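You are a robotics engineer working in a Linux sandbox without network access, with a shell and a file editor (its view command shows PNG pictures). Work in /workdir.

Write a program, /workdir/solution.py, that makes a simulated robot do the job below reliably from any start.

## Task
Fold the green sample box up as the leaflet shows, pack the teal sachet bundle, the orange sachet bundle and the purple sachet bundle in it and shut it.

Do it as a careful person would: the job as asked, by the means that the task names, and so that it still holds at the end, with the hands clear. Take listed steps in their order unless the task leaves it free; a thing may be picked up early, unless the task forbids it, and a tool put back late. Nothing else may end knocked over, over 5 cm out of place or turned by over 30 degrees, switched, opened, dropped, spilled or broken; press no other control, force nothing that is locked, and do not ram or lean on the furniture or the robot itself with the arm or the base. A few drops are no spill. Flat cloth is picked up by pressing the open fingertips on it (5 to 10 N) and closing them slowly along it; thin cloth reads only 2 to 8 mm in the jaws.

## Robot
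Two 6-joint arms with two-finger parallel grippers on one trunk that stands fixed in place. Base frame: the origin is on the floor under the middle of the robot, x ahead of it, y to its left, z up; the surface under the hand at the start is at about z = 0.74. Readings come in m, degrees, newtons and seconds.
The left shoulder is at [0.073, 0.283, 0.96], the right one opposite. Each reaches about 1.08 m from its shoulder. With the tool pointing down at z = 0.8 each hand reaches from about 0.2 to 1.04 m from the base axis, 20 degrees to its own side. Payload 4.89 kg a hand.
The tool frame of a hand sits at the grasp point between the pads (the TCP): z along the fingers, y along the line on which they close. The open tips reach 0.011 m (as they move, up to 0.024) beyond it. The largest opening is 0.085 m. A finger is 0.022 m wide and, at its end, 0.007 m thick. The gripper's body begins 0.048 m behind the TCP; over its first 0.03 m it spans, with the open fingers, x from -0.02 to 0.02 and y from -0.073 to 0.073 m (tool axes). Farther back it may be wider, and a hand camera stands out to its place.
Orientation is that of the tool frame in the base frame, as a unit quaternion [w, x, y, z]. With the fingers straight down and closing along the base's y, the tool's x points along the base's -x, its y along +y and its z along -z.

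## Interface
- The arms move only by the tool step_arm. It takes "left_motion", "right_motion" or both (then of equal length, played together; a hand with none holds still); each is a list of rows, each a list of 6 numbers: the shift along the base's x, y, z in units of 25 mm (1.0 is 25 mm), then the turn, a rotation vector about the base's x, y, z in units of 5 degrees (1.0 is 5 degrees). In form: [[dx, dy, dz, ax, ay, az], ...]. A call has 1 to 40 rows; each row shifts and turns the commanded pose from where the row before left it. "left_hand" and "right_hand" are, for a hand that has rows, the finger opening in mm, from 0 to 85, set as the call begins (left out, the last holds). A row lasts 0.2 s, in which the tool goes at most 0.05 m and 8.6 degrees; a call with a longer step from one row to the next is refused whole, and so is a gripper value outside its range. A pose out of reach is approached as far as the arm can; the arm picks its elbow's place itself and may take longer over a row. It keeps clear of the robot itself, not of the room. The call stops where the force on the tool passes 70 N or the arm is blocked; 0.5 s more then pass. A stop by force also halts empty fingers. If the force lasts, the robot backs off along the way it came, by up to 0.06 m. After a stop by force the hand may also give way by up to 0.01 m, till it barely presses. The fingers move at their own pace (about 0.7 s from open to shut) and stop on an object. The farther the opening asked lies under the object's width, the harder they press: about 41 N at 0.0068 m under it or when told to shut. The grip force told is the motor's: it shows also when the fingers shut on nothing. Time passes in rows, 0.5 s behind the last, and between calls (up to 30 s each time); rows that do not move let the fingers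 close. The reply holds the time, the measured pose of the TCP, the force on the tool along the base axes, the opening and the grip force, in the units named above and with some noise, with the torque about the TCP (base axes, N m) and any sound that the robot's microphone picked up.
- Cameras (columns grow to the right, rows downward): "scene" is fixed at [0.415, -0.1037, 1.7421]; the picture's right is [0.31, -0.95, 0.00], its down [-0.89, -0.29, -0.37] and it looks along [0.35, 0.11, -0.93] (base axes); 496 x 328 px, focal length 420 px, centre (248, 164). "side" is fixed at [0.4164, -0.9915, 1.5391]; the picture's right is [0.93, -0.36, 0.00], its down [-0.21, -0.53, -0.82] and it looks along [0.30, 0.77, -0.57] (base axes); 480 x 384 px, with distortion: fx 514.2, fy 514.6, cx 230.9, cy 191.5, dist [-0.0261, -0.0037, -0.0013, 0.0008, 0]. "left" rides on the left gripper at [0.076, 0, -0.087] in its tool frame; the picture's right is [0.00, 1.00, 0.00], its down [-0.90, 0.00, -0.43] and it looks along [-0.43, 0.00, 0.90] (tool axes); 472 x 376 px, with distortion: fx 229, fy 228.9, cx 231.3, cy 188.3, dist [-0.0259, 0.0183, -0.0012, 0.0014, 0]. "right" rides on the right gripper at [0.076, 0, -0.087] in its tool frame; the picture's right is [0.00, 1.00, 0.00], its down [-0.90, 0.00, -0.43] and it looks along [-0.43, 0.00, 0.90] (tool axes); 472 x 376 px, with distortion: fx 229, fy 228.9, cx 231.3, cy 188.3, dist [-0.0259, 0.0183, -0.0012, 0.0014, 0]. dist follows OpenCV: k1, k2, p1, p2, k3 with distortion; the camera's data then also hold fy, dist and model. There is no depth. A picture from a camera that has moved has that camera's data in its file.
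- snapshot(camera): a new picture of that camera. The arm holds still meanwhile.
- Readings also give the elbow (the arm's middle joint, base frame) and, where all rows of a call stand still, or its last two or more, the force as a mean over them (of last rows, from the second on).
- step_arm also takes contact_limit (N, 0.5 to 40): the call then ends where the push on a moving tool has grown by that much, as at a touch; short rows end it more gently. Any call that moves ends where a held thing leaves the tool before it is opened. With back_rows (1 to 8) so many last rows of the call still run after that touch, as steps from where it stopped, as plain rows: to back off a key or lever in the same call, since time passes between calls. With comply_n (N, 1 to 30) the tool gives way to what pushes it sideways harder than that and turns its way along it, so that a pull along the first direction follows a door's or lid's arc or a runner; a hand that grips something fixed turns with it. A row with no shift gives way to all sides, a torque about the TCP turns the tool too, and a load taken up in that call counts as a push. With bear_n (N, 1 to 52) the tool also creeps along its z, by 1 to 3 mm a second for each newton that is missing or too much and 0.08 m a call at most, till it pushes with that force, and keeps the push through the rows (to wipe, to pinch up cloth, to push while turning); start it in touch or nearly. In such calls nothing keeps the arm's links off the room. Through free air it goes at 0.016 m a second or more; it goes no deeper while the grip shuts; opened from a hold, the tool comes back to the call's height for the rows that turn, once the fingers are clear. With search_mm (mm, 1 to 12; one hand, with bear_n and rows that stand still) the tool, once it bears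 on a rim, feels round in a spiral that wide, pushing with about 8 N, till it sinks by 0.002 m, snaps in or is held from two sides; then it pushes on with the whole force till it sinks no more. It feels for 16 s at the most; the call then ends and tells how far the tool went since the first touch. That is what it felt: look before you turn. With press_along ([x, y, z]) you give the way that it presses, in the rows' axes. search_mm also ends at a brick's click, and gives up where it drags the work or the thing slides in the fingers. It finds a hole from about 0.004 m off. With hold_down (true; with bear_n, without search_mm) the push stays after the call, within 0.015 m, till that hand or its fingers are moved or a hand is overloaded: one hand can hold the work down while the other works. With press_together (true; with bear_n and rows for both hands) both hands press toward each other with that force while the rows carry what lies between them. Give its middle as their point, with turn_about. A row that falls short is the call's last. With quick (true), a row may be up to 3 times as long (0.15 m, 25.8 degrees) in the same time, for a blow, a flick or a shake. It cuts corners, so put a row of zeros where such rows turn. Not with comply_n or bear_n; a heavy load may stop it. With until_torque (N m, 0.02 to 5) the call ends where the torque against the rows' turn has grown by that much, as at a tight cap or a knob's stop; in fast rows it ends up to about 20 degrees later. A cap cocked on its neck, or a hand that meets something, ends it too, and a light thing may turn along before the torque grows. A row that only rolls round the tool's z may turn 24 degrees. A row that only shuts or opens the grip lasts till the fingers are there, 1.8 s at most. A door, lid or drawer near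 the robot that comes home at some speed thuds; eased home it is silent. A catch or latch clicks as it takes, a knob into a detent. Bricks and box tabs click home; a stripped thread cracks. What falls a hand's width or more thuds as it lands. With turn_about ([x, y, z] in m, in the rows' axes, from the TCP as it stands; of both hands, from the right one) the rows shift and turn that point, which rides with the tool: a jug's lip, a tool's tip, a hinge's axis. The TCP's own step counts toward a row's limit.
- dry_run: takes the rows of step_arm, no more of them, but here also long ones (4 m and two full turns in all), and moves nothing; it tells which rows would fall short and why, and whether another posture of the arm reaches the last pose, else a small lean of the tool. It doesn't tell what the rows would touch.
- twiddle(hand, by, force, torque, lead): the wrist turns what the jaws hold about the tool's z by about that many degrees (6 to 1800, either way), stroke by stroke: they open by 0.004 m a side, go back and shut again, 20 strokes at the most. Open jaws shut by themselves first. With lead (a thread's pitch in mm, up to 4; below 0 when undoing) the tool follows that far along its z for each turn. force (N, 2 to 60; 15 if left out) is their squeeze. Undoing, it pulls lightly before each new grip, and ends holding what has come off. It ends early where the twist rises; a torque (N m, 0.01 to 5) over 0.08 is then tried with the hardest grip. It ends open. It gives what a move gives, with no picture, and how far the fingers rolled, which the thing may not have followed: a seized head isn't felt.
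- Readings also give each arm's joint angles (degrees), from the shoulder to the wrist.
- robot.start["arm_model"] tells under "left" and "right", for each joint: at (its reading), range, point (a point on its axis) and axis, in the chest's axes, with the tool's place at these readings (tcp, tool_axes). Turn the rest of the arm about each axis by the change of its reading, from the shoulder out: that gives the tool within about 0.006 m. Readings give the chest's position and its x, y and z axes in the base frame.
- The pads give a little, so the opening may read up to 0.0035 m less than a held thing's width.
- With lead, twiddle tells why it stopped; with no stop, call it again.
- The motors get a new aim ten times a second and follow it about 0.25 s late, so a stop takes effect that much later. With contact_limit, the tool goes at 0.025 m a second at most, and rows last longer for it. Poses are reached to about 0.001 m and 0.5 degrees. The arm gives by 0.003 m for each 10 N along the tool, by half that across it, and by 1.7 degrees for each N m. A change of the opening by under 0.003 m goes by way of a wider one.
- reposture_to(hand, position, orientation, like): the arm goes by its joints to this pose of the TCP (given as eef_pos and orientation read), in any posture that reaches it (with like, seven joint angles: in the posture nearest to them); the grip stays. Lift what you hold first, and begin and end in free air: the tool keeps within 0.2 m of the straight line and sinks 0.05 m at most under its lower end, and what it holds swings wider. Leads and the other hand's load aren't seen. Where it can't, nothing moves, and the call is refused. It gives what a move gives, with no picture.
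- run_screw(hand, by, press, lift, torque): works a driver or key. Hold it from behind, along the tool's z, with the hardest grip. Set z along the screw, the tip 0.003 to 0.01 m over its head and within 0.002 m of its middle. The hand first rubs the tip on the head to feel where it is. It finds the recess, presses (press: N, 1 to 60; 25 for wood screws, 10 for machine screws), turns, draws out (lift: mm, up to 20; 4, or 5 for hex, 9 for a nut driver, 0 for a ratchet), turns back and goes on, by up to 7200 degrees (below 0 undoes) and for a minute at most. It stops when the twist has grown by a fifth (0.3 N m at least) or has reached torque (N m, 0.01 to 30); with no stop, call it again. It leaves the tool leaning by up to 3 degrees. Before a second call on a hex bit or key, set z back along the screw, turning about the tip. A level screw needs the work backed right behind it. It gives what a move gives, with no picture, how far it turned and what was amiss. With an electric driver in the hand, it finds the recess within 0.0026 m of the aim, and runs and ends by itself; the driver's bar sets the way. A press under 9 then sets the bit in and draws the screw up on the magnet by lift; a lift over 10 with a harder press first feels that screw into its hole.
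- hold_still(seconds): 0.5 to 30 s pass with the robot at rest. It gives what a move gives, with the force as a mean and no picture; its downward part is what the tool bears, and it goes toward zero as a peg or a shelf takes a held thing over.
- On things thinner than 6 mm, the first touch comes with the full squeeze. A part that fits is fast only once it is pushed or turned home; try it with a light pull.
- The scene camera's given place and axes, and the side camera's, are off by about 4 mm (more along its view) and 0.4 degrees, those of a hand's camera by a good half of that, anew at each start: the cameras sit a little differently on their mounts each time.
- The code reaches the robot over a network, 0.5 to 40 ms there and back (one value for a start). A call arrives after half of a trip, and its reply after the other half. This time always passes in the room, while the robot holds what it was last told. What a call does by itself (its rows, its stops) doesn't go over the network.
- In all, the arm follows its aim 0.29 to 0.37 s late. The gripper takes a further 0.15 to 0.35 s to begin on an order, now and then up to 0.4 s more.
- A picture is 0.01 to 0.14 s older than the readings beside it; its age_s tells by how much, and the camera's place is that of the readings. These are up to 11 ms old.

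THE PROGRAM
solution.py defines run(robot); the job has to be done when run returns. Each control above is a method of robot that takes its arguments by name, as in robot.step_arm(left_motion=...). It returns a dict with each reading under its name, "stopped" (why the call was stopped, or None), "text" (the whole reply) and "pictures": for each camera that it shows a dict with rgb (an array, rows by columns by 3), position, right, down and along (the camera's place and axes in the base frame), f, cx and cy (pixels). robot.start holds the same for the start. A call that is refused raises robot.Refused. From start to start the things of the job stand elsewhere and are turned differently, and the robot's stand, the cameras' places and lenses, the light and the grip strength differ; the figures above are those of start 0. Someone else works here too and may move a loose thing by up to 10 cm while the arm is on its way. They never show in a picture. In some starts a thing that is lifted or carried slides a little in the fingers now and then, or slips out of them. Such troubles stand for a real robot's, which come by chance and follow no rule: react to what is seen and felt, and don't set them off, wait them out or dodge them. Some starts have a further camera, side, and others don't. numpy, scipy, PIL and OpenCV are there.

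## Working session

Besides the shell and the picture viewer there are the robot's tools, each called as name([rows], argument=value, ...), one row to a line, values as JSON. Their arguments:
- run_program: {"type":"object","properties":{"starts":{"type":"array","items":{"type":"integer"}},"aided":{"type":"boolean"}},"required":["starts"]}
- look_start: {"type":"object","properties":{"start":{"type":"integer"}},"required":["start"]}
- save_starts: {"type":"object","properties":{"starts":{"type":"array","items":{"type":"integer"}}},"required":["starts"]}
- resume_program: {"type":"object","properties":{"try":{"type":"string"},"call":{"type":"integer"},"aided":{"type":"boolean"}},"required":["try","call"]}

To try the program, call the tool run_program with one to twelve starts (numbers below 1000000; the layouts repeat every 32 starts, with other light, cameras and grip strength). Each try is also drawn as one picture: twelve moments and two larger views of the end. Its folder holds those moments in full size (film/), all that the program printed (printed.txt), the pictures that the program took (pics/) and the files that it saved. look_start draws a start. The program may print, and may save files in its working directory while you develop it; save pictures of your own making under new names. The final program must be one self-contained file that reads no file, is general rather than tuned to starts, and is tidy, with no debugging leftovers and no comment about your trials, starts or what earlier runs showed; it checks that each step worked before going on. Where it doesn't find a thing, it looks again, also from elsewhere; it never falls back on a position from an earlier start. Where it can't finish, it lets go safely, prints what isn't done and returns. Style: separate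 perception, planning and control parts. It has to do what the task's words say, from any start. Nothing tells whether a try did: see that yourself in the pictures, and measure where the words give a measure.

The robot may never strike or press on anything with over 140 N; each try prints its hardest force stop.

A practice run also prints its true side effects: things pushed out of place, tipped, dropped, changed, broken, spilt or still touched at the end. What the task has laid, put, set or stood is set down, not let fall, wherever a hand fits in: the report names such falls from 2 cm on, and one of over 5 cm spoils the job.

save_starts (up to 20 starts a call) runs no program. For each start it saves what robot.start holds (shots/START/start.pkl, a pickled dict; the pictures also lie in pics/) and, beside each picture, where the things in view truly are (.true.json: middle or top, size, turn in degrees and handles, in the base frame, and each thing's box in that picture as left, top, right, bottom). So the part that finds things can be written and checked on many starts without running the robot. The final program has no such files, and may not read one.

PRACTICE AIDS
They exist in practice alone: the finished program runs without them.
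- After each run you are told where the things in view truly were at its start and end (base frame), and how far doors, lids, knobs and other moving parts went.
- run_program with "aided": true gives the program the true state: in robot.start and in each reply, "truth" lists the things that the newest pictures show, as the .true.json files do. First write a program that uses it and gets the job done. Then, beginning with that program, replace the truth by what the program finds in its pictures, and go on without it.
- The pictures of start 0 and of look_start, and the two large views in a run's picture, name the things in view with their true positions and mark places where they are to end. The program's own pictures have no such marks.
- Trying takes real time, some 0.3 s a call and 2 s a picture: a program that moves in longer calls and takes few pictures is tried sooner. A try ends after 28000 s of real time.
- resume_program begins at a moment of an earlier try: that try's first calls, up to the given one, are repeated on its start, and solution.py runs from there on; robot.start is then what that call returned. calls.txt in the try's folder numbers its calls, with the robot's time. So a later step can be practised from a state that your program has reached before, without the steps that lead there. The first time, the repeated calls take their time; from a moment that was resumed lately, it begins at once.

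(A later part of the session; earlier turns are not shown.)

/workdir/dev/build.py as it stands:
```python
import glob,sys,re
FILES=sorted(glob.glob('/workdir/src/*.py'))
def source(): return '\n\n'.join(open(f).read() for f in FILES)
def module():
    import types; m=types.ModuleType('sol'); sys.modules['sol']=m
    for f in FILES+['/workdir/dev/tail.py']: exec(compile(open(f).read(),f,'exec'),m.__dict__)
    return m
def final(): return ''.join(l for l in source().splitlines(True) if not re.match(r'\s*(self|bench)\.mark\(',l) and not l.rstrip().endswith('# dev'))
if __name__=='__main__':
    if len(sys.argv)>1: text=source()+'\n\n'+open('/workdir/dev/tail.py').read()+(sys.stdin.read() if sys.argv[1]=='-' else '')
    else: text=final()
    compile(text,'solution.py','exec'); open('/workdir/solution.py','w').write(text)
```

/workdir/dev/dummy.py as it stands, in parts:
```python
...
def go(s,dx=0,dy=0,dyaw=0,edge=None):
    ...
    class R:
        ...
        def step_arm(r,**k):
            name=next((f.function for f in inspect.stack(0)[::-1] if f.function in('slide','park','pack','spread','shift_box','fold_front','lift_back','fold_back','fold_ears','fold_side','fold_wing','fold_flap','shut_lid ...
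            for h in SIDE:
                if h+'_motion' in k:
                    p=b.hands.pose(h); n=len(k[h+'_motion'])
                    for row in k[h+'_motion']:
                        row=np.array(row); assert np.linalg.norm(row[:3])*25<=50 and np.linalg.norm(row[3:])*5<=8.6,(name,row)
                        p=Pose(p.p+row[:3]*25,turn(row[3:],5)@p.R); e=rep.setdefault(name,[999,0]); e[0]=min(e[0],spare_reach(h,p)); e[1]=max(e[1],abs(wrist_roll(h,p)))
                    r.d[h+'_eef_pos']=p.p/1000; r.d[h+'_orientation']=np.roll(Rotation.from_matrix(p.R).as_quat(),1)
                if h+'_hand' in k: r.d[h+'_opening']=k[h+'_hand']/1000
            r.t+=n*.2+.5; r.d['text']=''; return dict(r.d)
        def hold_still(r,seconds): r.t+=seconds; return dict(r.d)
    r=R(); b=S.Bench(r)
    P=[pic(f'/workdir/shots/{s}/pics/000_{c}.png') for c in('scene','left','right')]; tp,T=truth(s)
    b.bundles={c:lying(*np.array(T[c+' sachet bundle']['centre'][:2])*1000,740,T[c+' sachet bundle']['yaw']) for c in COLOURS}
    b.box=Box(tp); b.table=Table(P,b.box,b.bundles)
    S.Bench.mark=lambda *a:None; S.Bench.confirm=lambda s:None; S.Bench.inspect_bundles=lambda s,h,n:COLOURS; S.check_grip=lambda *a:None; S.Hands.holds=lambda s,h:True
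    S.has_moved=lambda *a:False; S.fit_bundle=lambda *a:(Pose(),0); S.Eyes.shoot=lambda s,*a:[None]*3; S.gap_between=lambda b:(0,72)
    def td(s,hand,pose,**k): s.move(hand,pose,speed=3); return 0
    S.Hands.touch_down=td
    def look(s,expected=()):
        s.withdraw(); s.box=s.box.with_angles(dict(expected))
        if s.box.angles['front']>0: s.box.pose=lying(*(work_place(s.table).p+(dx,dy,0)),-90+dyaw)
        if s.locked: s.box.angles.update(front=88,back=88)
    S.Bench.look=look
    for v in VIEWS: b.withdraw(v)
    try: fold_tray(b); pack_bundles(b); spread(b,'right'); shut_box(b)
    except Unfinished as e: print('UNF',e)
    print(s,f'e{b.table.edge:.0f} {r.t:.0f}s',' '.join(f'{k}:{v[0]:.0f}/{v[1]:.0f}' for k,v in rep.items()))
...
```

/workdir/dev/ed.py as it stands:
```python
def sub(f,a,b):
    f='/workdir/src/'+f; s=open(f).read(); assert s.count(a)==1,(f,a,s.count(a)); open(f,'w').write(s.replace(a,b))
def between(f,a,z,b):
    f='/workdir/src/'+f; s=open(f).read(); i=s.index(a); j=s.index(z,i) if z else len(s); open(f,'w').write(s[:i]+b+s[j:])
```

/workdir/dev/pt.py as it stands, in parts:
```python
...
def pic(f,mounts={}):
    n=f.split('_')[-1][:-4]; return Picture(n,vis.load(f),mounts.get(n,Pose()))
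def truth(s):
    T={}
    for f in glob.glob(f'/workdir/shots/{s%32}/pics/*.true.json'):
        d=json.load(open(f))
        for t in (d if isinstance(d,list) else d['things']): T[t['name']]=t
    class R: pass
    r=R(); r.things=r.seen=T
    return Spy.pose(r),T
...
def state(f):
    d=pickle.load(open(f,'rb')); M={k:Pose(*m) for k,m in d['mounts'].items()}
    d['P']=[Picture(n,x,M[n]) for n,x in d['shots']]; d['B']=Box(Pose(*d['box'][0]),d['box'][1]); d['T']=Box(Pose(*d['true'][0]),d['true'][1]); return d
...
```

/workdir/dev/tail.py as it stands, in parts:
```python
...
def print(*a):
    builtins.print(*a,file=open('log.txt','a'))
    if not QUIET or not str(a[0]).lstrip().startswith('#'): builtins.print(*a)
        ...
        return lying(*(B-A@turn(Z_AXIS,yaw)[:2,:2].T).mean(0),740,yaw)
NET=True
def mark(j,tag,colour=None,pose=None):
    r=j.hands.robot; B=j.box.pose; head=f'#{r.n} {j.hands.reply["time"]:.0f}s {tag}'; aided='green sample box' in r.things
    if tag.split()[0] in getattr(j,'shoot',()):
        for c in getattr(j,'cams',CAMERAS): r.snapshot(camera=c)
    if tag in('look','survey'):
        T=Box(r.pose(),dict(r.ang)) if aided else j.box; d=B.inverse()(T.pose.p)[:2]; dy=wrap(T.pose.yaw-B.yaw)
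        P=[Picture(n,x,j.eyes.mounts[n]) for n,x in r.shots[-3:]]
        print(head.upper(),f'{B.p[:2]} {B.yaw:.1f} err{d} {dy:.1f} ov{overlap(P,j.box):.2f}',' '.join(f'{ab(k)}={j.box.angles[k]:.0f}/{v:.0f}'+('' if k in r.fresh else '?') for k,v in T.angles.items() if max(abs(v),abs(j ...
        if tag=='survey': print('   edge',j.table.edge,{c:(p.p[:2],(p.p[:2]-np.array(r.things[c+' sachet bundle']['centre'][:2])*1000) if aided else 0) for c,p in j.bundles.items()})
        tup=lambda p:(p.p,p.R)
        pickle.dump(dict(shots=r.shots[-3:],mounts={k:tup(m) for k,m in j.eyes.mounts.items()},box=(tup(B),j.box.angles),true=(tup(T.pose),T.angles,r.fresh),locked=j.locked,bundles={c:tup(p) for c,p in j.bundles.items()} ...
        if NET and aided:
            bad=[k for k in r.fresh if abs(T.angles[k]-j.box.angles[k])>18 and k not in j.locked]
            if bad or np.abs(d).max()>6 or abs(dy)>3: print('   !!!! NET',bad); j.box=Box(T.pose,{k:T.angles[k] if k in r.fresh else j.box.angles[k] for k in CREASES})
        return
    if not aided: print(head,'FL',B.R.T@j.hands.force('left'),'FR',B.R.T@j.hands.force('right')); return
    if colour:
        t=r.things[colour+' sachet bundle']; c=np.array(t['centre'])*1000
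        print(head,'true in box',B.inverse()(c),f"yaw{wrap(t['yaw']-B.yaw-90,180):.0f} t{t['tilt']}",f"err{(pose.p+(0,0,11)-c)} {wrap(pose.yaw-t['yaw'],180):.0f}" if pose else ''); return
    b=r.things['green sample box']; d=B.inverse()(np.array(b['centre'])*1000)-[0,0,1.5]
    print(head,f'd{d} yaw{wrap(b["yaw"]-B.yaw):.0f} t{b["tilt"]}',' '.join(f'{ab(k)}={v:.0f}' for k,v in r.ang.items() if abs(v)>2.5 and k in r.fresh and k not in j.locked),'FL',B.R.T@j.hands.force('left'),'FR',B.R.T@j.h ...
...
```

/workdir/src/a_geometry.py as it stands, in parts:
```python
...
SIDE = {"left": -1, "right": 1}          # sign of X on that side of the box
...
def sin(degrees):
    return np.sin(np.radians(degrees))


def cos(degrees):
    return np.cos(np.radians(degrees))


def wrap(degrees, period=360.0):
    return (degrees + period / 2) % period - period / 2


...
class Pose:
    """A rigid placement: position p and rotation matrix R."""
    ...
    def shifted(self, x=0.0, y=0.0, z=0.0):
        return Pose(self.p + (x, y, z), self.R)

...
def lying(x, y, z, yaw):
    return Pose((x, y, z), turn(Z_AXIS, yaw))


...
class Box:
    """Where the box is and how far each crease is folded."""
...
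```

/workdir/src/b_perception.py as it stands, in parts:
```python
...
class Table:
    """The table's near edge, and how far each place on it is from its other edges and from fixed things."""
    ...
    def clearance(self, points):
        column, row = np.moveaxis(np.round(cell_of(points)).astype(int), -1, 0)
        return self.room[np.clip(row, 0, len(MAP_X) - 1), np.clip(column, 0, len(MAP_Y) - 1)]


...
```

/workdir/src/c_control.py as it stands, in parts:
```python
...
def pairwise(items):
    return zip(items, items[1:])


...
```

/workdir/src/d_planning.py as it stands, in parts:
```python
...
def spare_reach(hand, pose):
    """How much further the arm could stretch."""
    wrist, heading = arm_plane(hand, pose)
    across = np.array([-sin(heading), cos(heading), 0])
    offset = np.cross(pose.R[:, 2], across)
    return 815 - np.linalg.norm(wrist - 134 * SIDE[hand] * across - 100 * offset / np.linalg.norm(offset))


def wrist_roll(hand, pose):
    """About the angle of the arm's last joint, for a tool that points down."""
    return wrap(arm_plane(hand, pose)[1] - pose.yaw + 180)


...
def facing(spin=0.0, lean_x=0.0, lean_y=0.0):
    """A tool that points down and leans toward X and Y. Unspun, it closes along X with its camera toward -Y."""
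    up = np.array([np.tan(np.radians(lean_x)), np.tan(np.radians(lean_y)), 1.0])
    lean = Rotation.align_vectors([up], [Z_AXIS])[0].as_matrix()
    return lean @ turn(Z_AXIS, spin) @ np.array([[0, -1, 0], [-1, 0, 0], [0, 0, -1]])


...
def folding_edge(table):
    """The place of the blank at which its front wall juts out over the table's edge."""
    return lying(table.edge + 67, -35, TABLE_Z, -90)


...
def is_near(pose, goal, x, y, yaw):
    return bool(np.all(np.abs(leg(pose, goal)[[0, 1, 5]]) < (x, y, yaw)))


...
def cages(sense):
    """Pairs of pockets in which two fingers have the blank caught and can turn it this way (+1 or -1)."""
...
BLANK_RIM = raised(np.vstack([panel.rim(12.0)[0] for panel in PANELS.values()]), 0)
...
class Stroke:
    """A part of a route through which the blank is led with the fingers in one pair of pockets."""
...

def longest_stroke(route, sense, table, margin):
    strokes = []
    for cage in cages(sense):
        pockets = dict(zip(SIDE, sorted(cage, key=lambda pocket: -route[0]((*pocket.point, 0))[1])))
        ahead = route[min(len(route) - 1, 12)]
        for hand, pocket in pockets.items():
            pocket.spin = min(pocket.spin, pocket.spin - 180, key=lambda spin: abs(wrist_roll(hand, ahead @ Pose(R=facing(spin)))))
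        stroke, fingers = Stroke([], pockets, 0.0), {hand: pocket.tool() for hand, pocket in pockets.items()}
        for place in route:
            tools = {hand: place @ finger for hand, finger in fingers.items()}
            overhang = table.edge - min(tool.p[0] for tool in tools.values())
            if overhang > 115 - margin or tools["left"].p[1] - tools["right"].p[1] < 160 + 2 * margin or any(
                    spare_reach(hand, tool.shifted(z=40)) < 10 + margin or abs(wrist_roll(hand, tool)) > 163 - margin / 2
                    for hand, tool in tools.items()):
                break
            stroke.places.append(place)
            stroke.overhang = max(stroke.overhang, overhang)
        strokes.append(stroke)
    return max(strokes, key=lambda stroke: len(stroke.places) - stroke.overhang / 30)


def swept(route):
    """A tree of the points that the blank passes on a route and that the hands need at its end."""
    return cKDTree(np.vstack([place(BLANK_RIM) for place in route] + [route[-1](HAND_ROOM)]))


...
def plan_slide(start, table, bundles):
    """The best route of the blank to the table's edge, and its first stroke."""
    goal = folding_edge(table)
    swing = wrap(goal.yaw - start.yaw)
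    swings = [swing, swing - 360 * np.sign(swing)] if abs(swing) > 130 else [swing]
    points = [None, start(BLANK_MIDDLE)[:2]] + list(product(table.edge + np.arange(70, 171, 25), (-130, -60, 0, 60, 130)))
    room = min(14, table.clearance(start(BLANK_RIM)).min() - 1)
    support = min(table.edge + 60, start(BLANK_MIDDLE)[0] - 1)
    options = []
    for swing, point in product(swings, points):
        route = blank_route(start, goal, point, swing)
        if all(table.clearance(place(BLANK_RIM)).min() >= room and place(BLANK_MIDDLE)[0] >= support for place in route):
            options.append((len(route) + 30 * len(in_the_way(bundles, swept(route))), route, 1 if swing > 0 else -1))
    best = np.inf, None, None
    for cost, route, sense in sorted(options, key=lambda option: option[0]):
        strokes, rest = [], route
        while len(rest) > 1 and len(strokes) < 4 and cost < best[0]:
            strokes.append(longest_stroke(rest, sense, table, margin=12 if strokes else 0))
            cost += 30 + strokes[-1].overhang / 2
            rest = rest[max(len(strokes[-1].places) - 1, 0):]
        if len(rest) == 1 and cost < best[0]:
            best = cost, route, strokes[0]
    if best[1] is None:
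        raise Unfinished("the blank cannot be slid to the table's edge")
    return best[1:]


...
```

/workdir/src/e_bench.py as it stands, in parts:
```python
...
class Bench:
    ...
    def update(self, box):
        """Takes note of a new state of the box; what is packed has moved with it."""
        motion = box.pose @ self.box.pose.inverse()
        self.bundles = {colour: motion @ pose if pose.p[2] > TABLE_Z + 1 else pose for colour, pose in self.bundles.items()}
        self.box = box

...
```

```bash
cd /workdir/dev; nproc; python3 - <<'E'
from ed import *
between('d_planning.py','def longest_stroke','def swept','''def longest_stroke(route, table, margin):
    """The stroke that gets farthest along a route, with some margin of reach."""
    strokes, ahead = [], route[min(len(route) - 1, 12)]
    turned = np.cumsum([0] + [wrap(b.yaw - a.yaw) for a, b in pairwise(route)])
    for sense, cage in [(sense, cage) for sense in (1, -1) for cage in cages(sense)]:
        pockets = dict(zip(SIDE, sorted(cage, key=lambda pocket: -route[0]((*pocket.point, 0))[1])))
        for hand, pocket in pockets.items():
            pocket.spin = min(pocket.spin, pocket.spin - 180, key=lambda spin: abs(wrist_roll(hand, ahead @ Pose(R=facing(spin)))))
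        stroke, fingers = Stroke([], pockets, 0.0), {hand: pocket.tool() for hand, pocket in pockets.items()}
        for place in route[:np.sum(sense * turned > -0.5)]:
            tools = {hand: place @ finger for hand, finger in fingers.items()}
            overhang = table.edge - min(tool.p[0] for tool in tools.values())
            if overhang > 115 - margin or tools["left"].p[1] - tools["right"].p[1] < 160 + 2 * margin or any(
                    spare_reach(hand, tool.shifted(z=40)) < 10 + margin or abs(wrist_roll(hand, tool)) > 163 - margin / 2
                    for hand, tool in tools.items()):
                break
            stroke.places.append(place)
            stroke.overhang = max(stroke.overhang, overhang)
        strokes.append(stroke)
    return max(strokes, key=lambda stroke: len(stroke.places) - stroke.overhang / 30)


''')
sub('d_planning.py',', route, 1 if swing > 0 else -1))',', route))')
sub('d_planning.py','for cost, route, sense in sorted','for cost, route in sorted')
sub('d_planning.py','longest_stroke(rest, sense, table,','longest_stroke(rest, table,')
E
cat > t9.py <<'E'
from pt import *
from multiprocessing import Pool
def one(s):
    rng=np.random.default_rng(s)
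    P=[pic(f'/workdir/shots/{s}/pics/000_{c}.png') for c in('scene','left','right')]; tp,T=truth(s)
    B={c:lying(*np.array(T[c+' sachet bundle']['centre'][:2])*1000,740,T[c+' sachet bundle']['yaw']) for c in('teal','orange','purple')}
    tb=Table(P,Box(tp),B); goal=folding_edge(tb); out=''
    for rep in range(5):
        pose=tp; n=0
        try:
            if rep>=3:
                for _ in range(50):
                    a=rng.uniform(0,360); q=tp.shifted(90*cos(a),90*sin(a))
                    if tb.clearance(q(BLANK_RIM)).min()>8 and q(BLANK_RIM)[:,0].min()>tb.edge-20: pose=q; break
            while not is_near(pose,goal,9,25,4) and n<8:
                r,st=plan_slide(pose,tb,{}); n+=1; pose=st.places[-1]
                if rep in(1,2) and n==1: pose=lying(*(pose.p+(*rng.uniform(-35,35,2),0)),pose.yaw+rng.uniform(-7,7))
            out+=f' {n}'
        except Unfinished: out+=f' FAIL{n}({pose.p[0]:.0f},{pose.p[1]:.0f},{pose.yaw:.0f})'
    return f'{s} {tp.p[:2]} {tp.yaw:.0f} e{tb.edge:.0f}'+out
if __name__=='__main__':
    cv2.setNumThreads(1)
    d=state('/workdir/runs/047_start12/state_073.pkl')
    tb=Table.__new__(Table); vars(tb).update(d['table']); B={c:Pose(*p) for c,p in d['bundles'].items()}
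    t=time.time(); r,s=plan_slide(d['B'].pose,tb,B); print(len(r),len(s.places),s.pockets,time.time()-t)
    with Pool(4) as p:
        for l in p.imap(one,range(32)): print(l,flush=True)
E
timeout 560 python3 t9.py
```

```text
2
57 9 {'left': Pocket(point=(159.5, -63.5), outward=(1, -1), spin=0), 'right': Pocket(point=(-104.5, 211), outward=(-1, 1), spin=-180)} 3.1424942016601562Traceback (most recent call last):
  File "/workdir/dev/t9.py", line 27, in <module>
    for l in p.imap(one,range(32)): print(l,flush=True)
                                    ~~~~~^^^^^^^^^^^^^^
TypeError: print() got an unexpected keyword argument 'flush'
```

```bash
cd /workdir/dev; sed -i 's/print(l,flush=True)/builtins.print(l,flush=True)/' t9.py; sed -i 's/^NET=True/NET=False/' tail.py; sed -i "s/if NET and aided:/if aided:/; s/if bad or np.abs(d).max()>6 or abs(dy)>3: print('   !!!! NET',bad); j.box=Box(T.pose,{k:T.angles\[k\] if k in r.fresh else j.box.angles\[k\] for k in CREASES})/if bad or np.abs(d).max()>6 or abs(dy)>3: print('   !!!! OFF',bad)/" tail.py; grep -n "!!!!" tail.py; sed -i "s/'fold_flap','shut_lid'/'fold_flap','shut_lid','draw_in'/; s/spread(b,'right'); shut_box(b)/spread(b); draw_in(b,'teal'); draw_in(b,'orange'); shut_box(b)/" dummy.py; timeout 200 python3 dummy.py; (nohup python3 t9.py > t9.out 2>&1 &) ; cd ..; python3 dev/build.py dev
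```

```text
52:            if bad or np.abs(d).max()>6 or abs(dy)>3: print('   !!!! OFF',bad)
UNF the box does not get within reach
12 e678 179s withdraw:21/150 park:31/72 slide:9/158 fold_front:105/79 shift_box:177/84
UNF the box does not get within reach
12 e678 178s withdraw:21/150 park:31/72 slide:9/158 fold_front:105/79 shift_box:183/81
UNF the box does not get within reach
12 e678 179s withdraw:21/150 park:31/72 slide:9/158 fold_front:105/79 shift_box:183/85
UNF the box does not get within reach
12 e678 180s withdraw:21/150 park:31/72 slide:9/158 fold_front:105/79 shift_box:175/82
UNF the box does not get within reach
0 e578 118s withdraw:60/86 park:38/79 slide:133/80 fold_front:188/78 shift_box:262/84
```

```bash
cd /workdir/dev; sed -i "s/    go(12,21,34,7).*/    go(12,12.9,18,3.8); go(12,12.9,-18,-3.8); go(12,12.9,-18,3.8); go(12,12.9,18,-3.8); go(0,-19,-27,5.9)/; s/S.gap_between=lambda b:(0,72)/S.gap_between=lambda b:(0,82); S.clear_walls=lambda b:None/" dummy.py; timeout 400 python3 dummy.py
```

```text
lift_back: a pose is out of reach
fold_back: a pose is out of reach
12 e678 584s withdraw:21/150 park:31/72 slide:9/158 fold_front:105/79 ?:142/86 shift_box:170/82 fold_ears:74/80 fold_side:148/98 pack:38/79 spread:162/75 draw_in:153/21 fold_wing:146/103 fold_flap:67/116 shut_lid:69/81
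12 e678 633s withdraw:21/150 park:31/72 slide:9/158 fold_front:105/79 lift_back:25/80 fold_back:52/89 fold_ears:75/82 fold_side:119/92 pack:44/83 spread:172/78 draw_in:164/27 fold_wing:131/99 fold_flap:104/109 shut_lid:88/83
lift_back: a pose is out of reach
fold_back: a pose is out of reach
12 e678 584s withdraw:21/150 park:31/72 slide:9/158 fold_front:105/79 ?:142/86 shift_box:180/85 fold_ears:69/80 fold_side:131/101 pack:44/82 spread:171/78 draw_in:173/19 fold_wing:151/106 fold_flap:73/119 shut_lid:85/84
12 e678 633s withdraw:21/150 park:31/72 slide:9/158 fold_front:105/79 lift_back:21/80 fold_back:50/91 fold_ears:77/79 fold_side:135/95 pack:37/80 spread:163/75 draw_in:144/29 fold_wing:140/100 fold_flap:98/105 shut_lid:72/80
0 e578 579s withdraw:60/113 park:38/79 slide:133/80 fold_front:188/78 lift_back:75/79 fold_back:84/82 fold_ears:161/82 fold_side:225/106 pack:63/80 spread:273/78 draw_in:274/20 fold_wing:247/111 fold_flap:168/122 shut_lid:184/84
```

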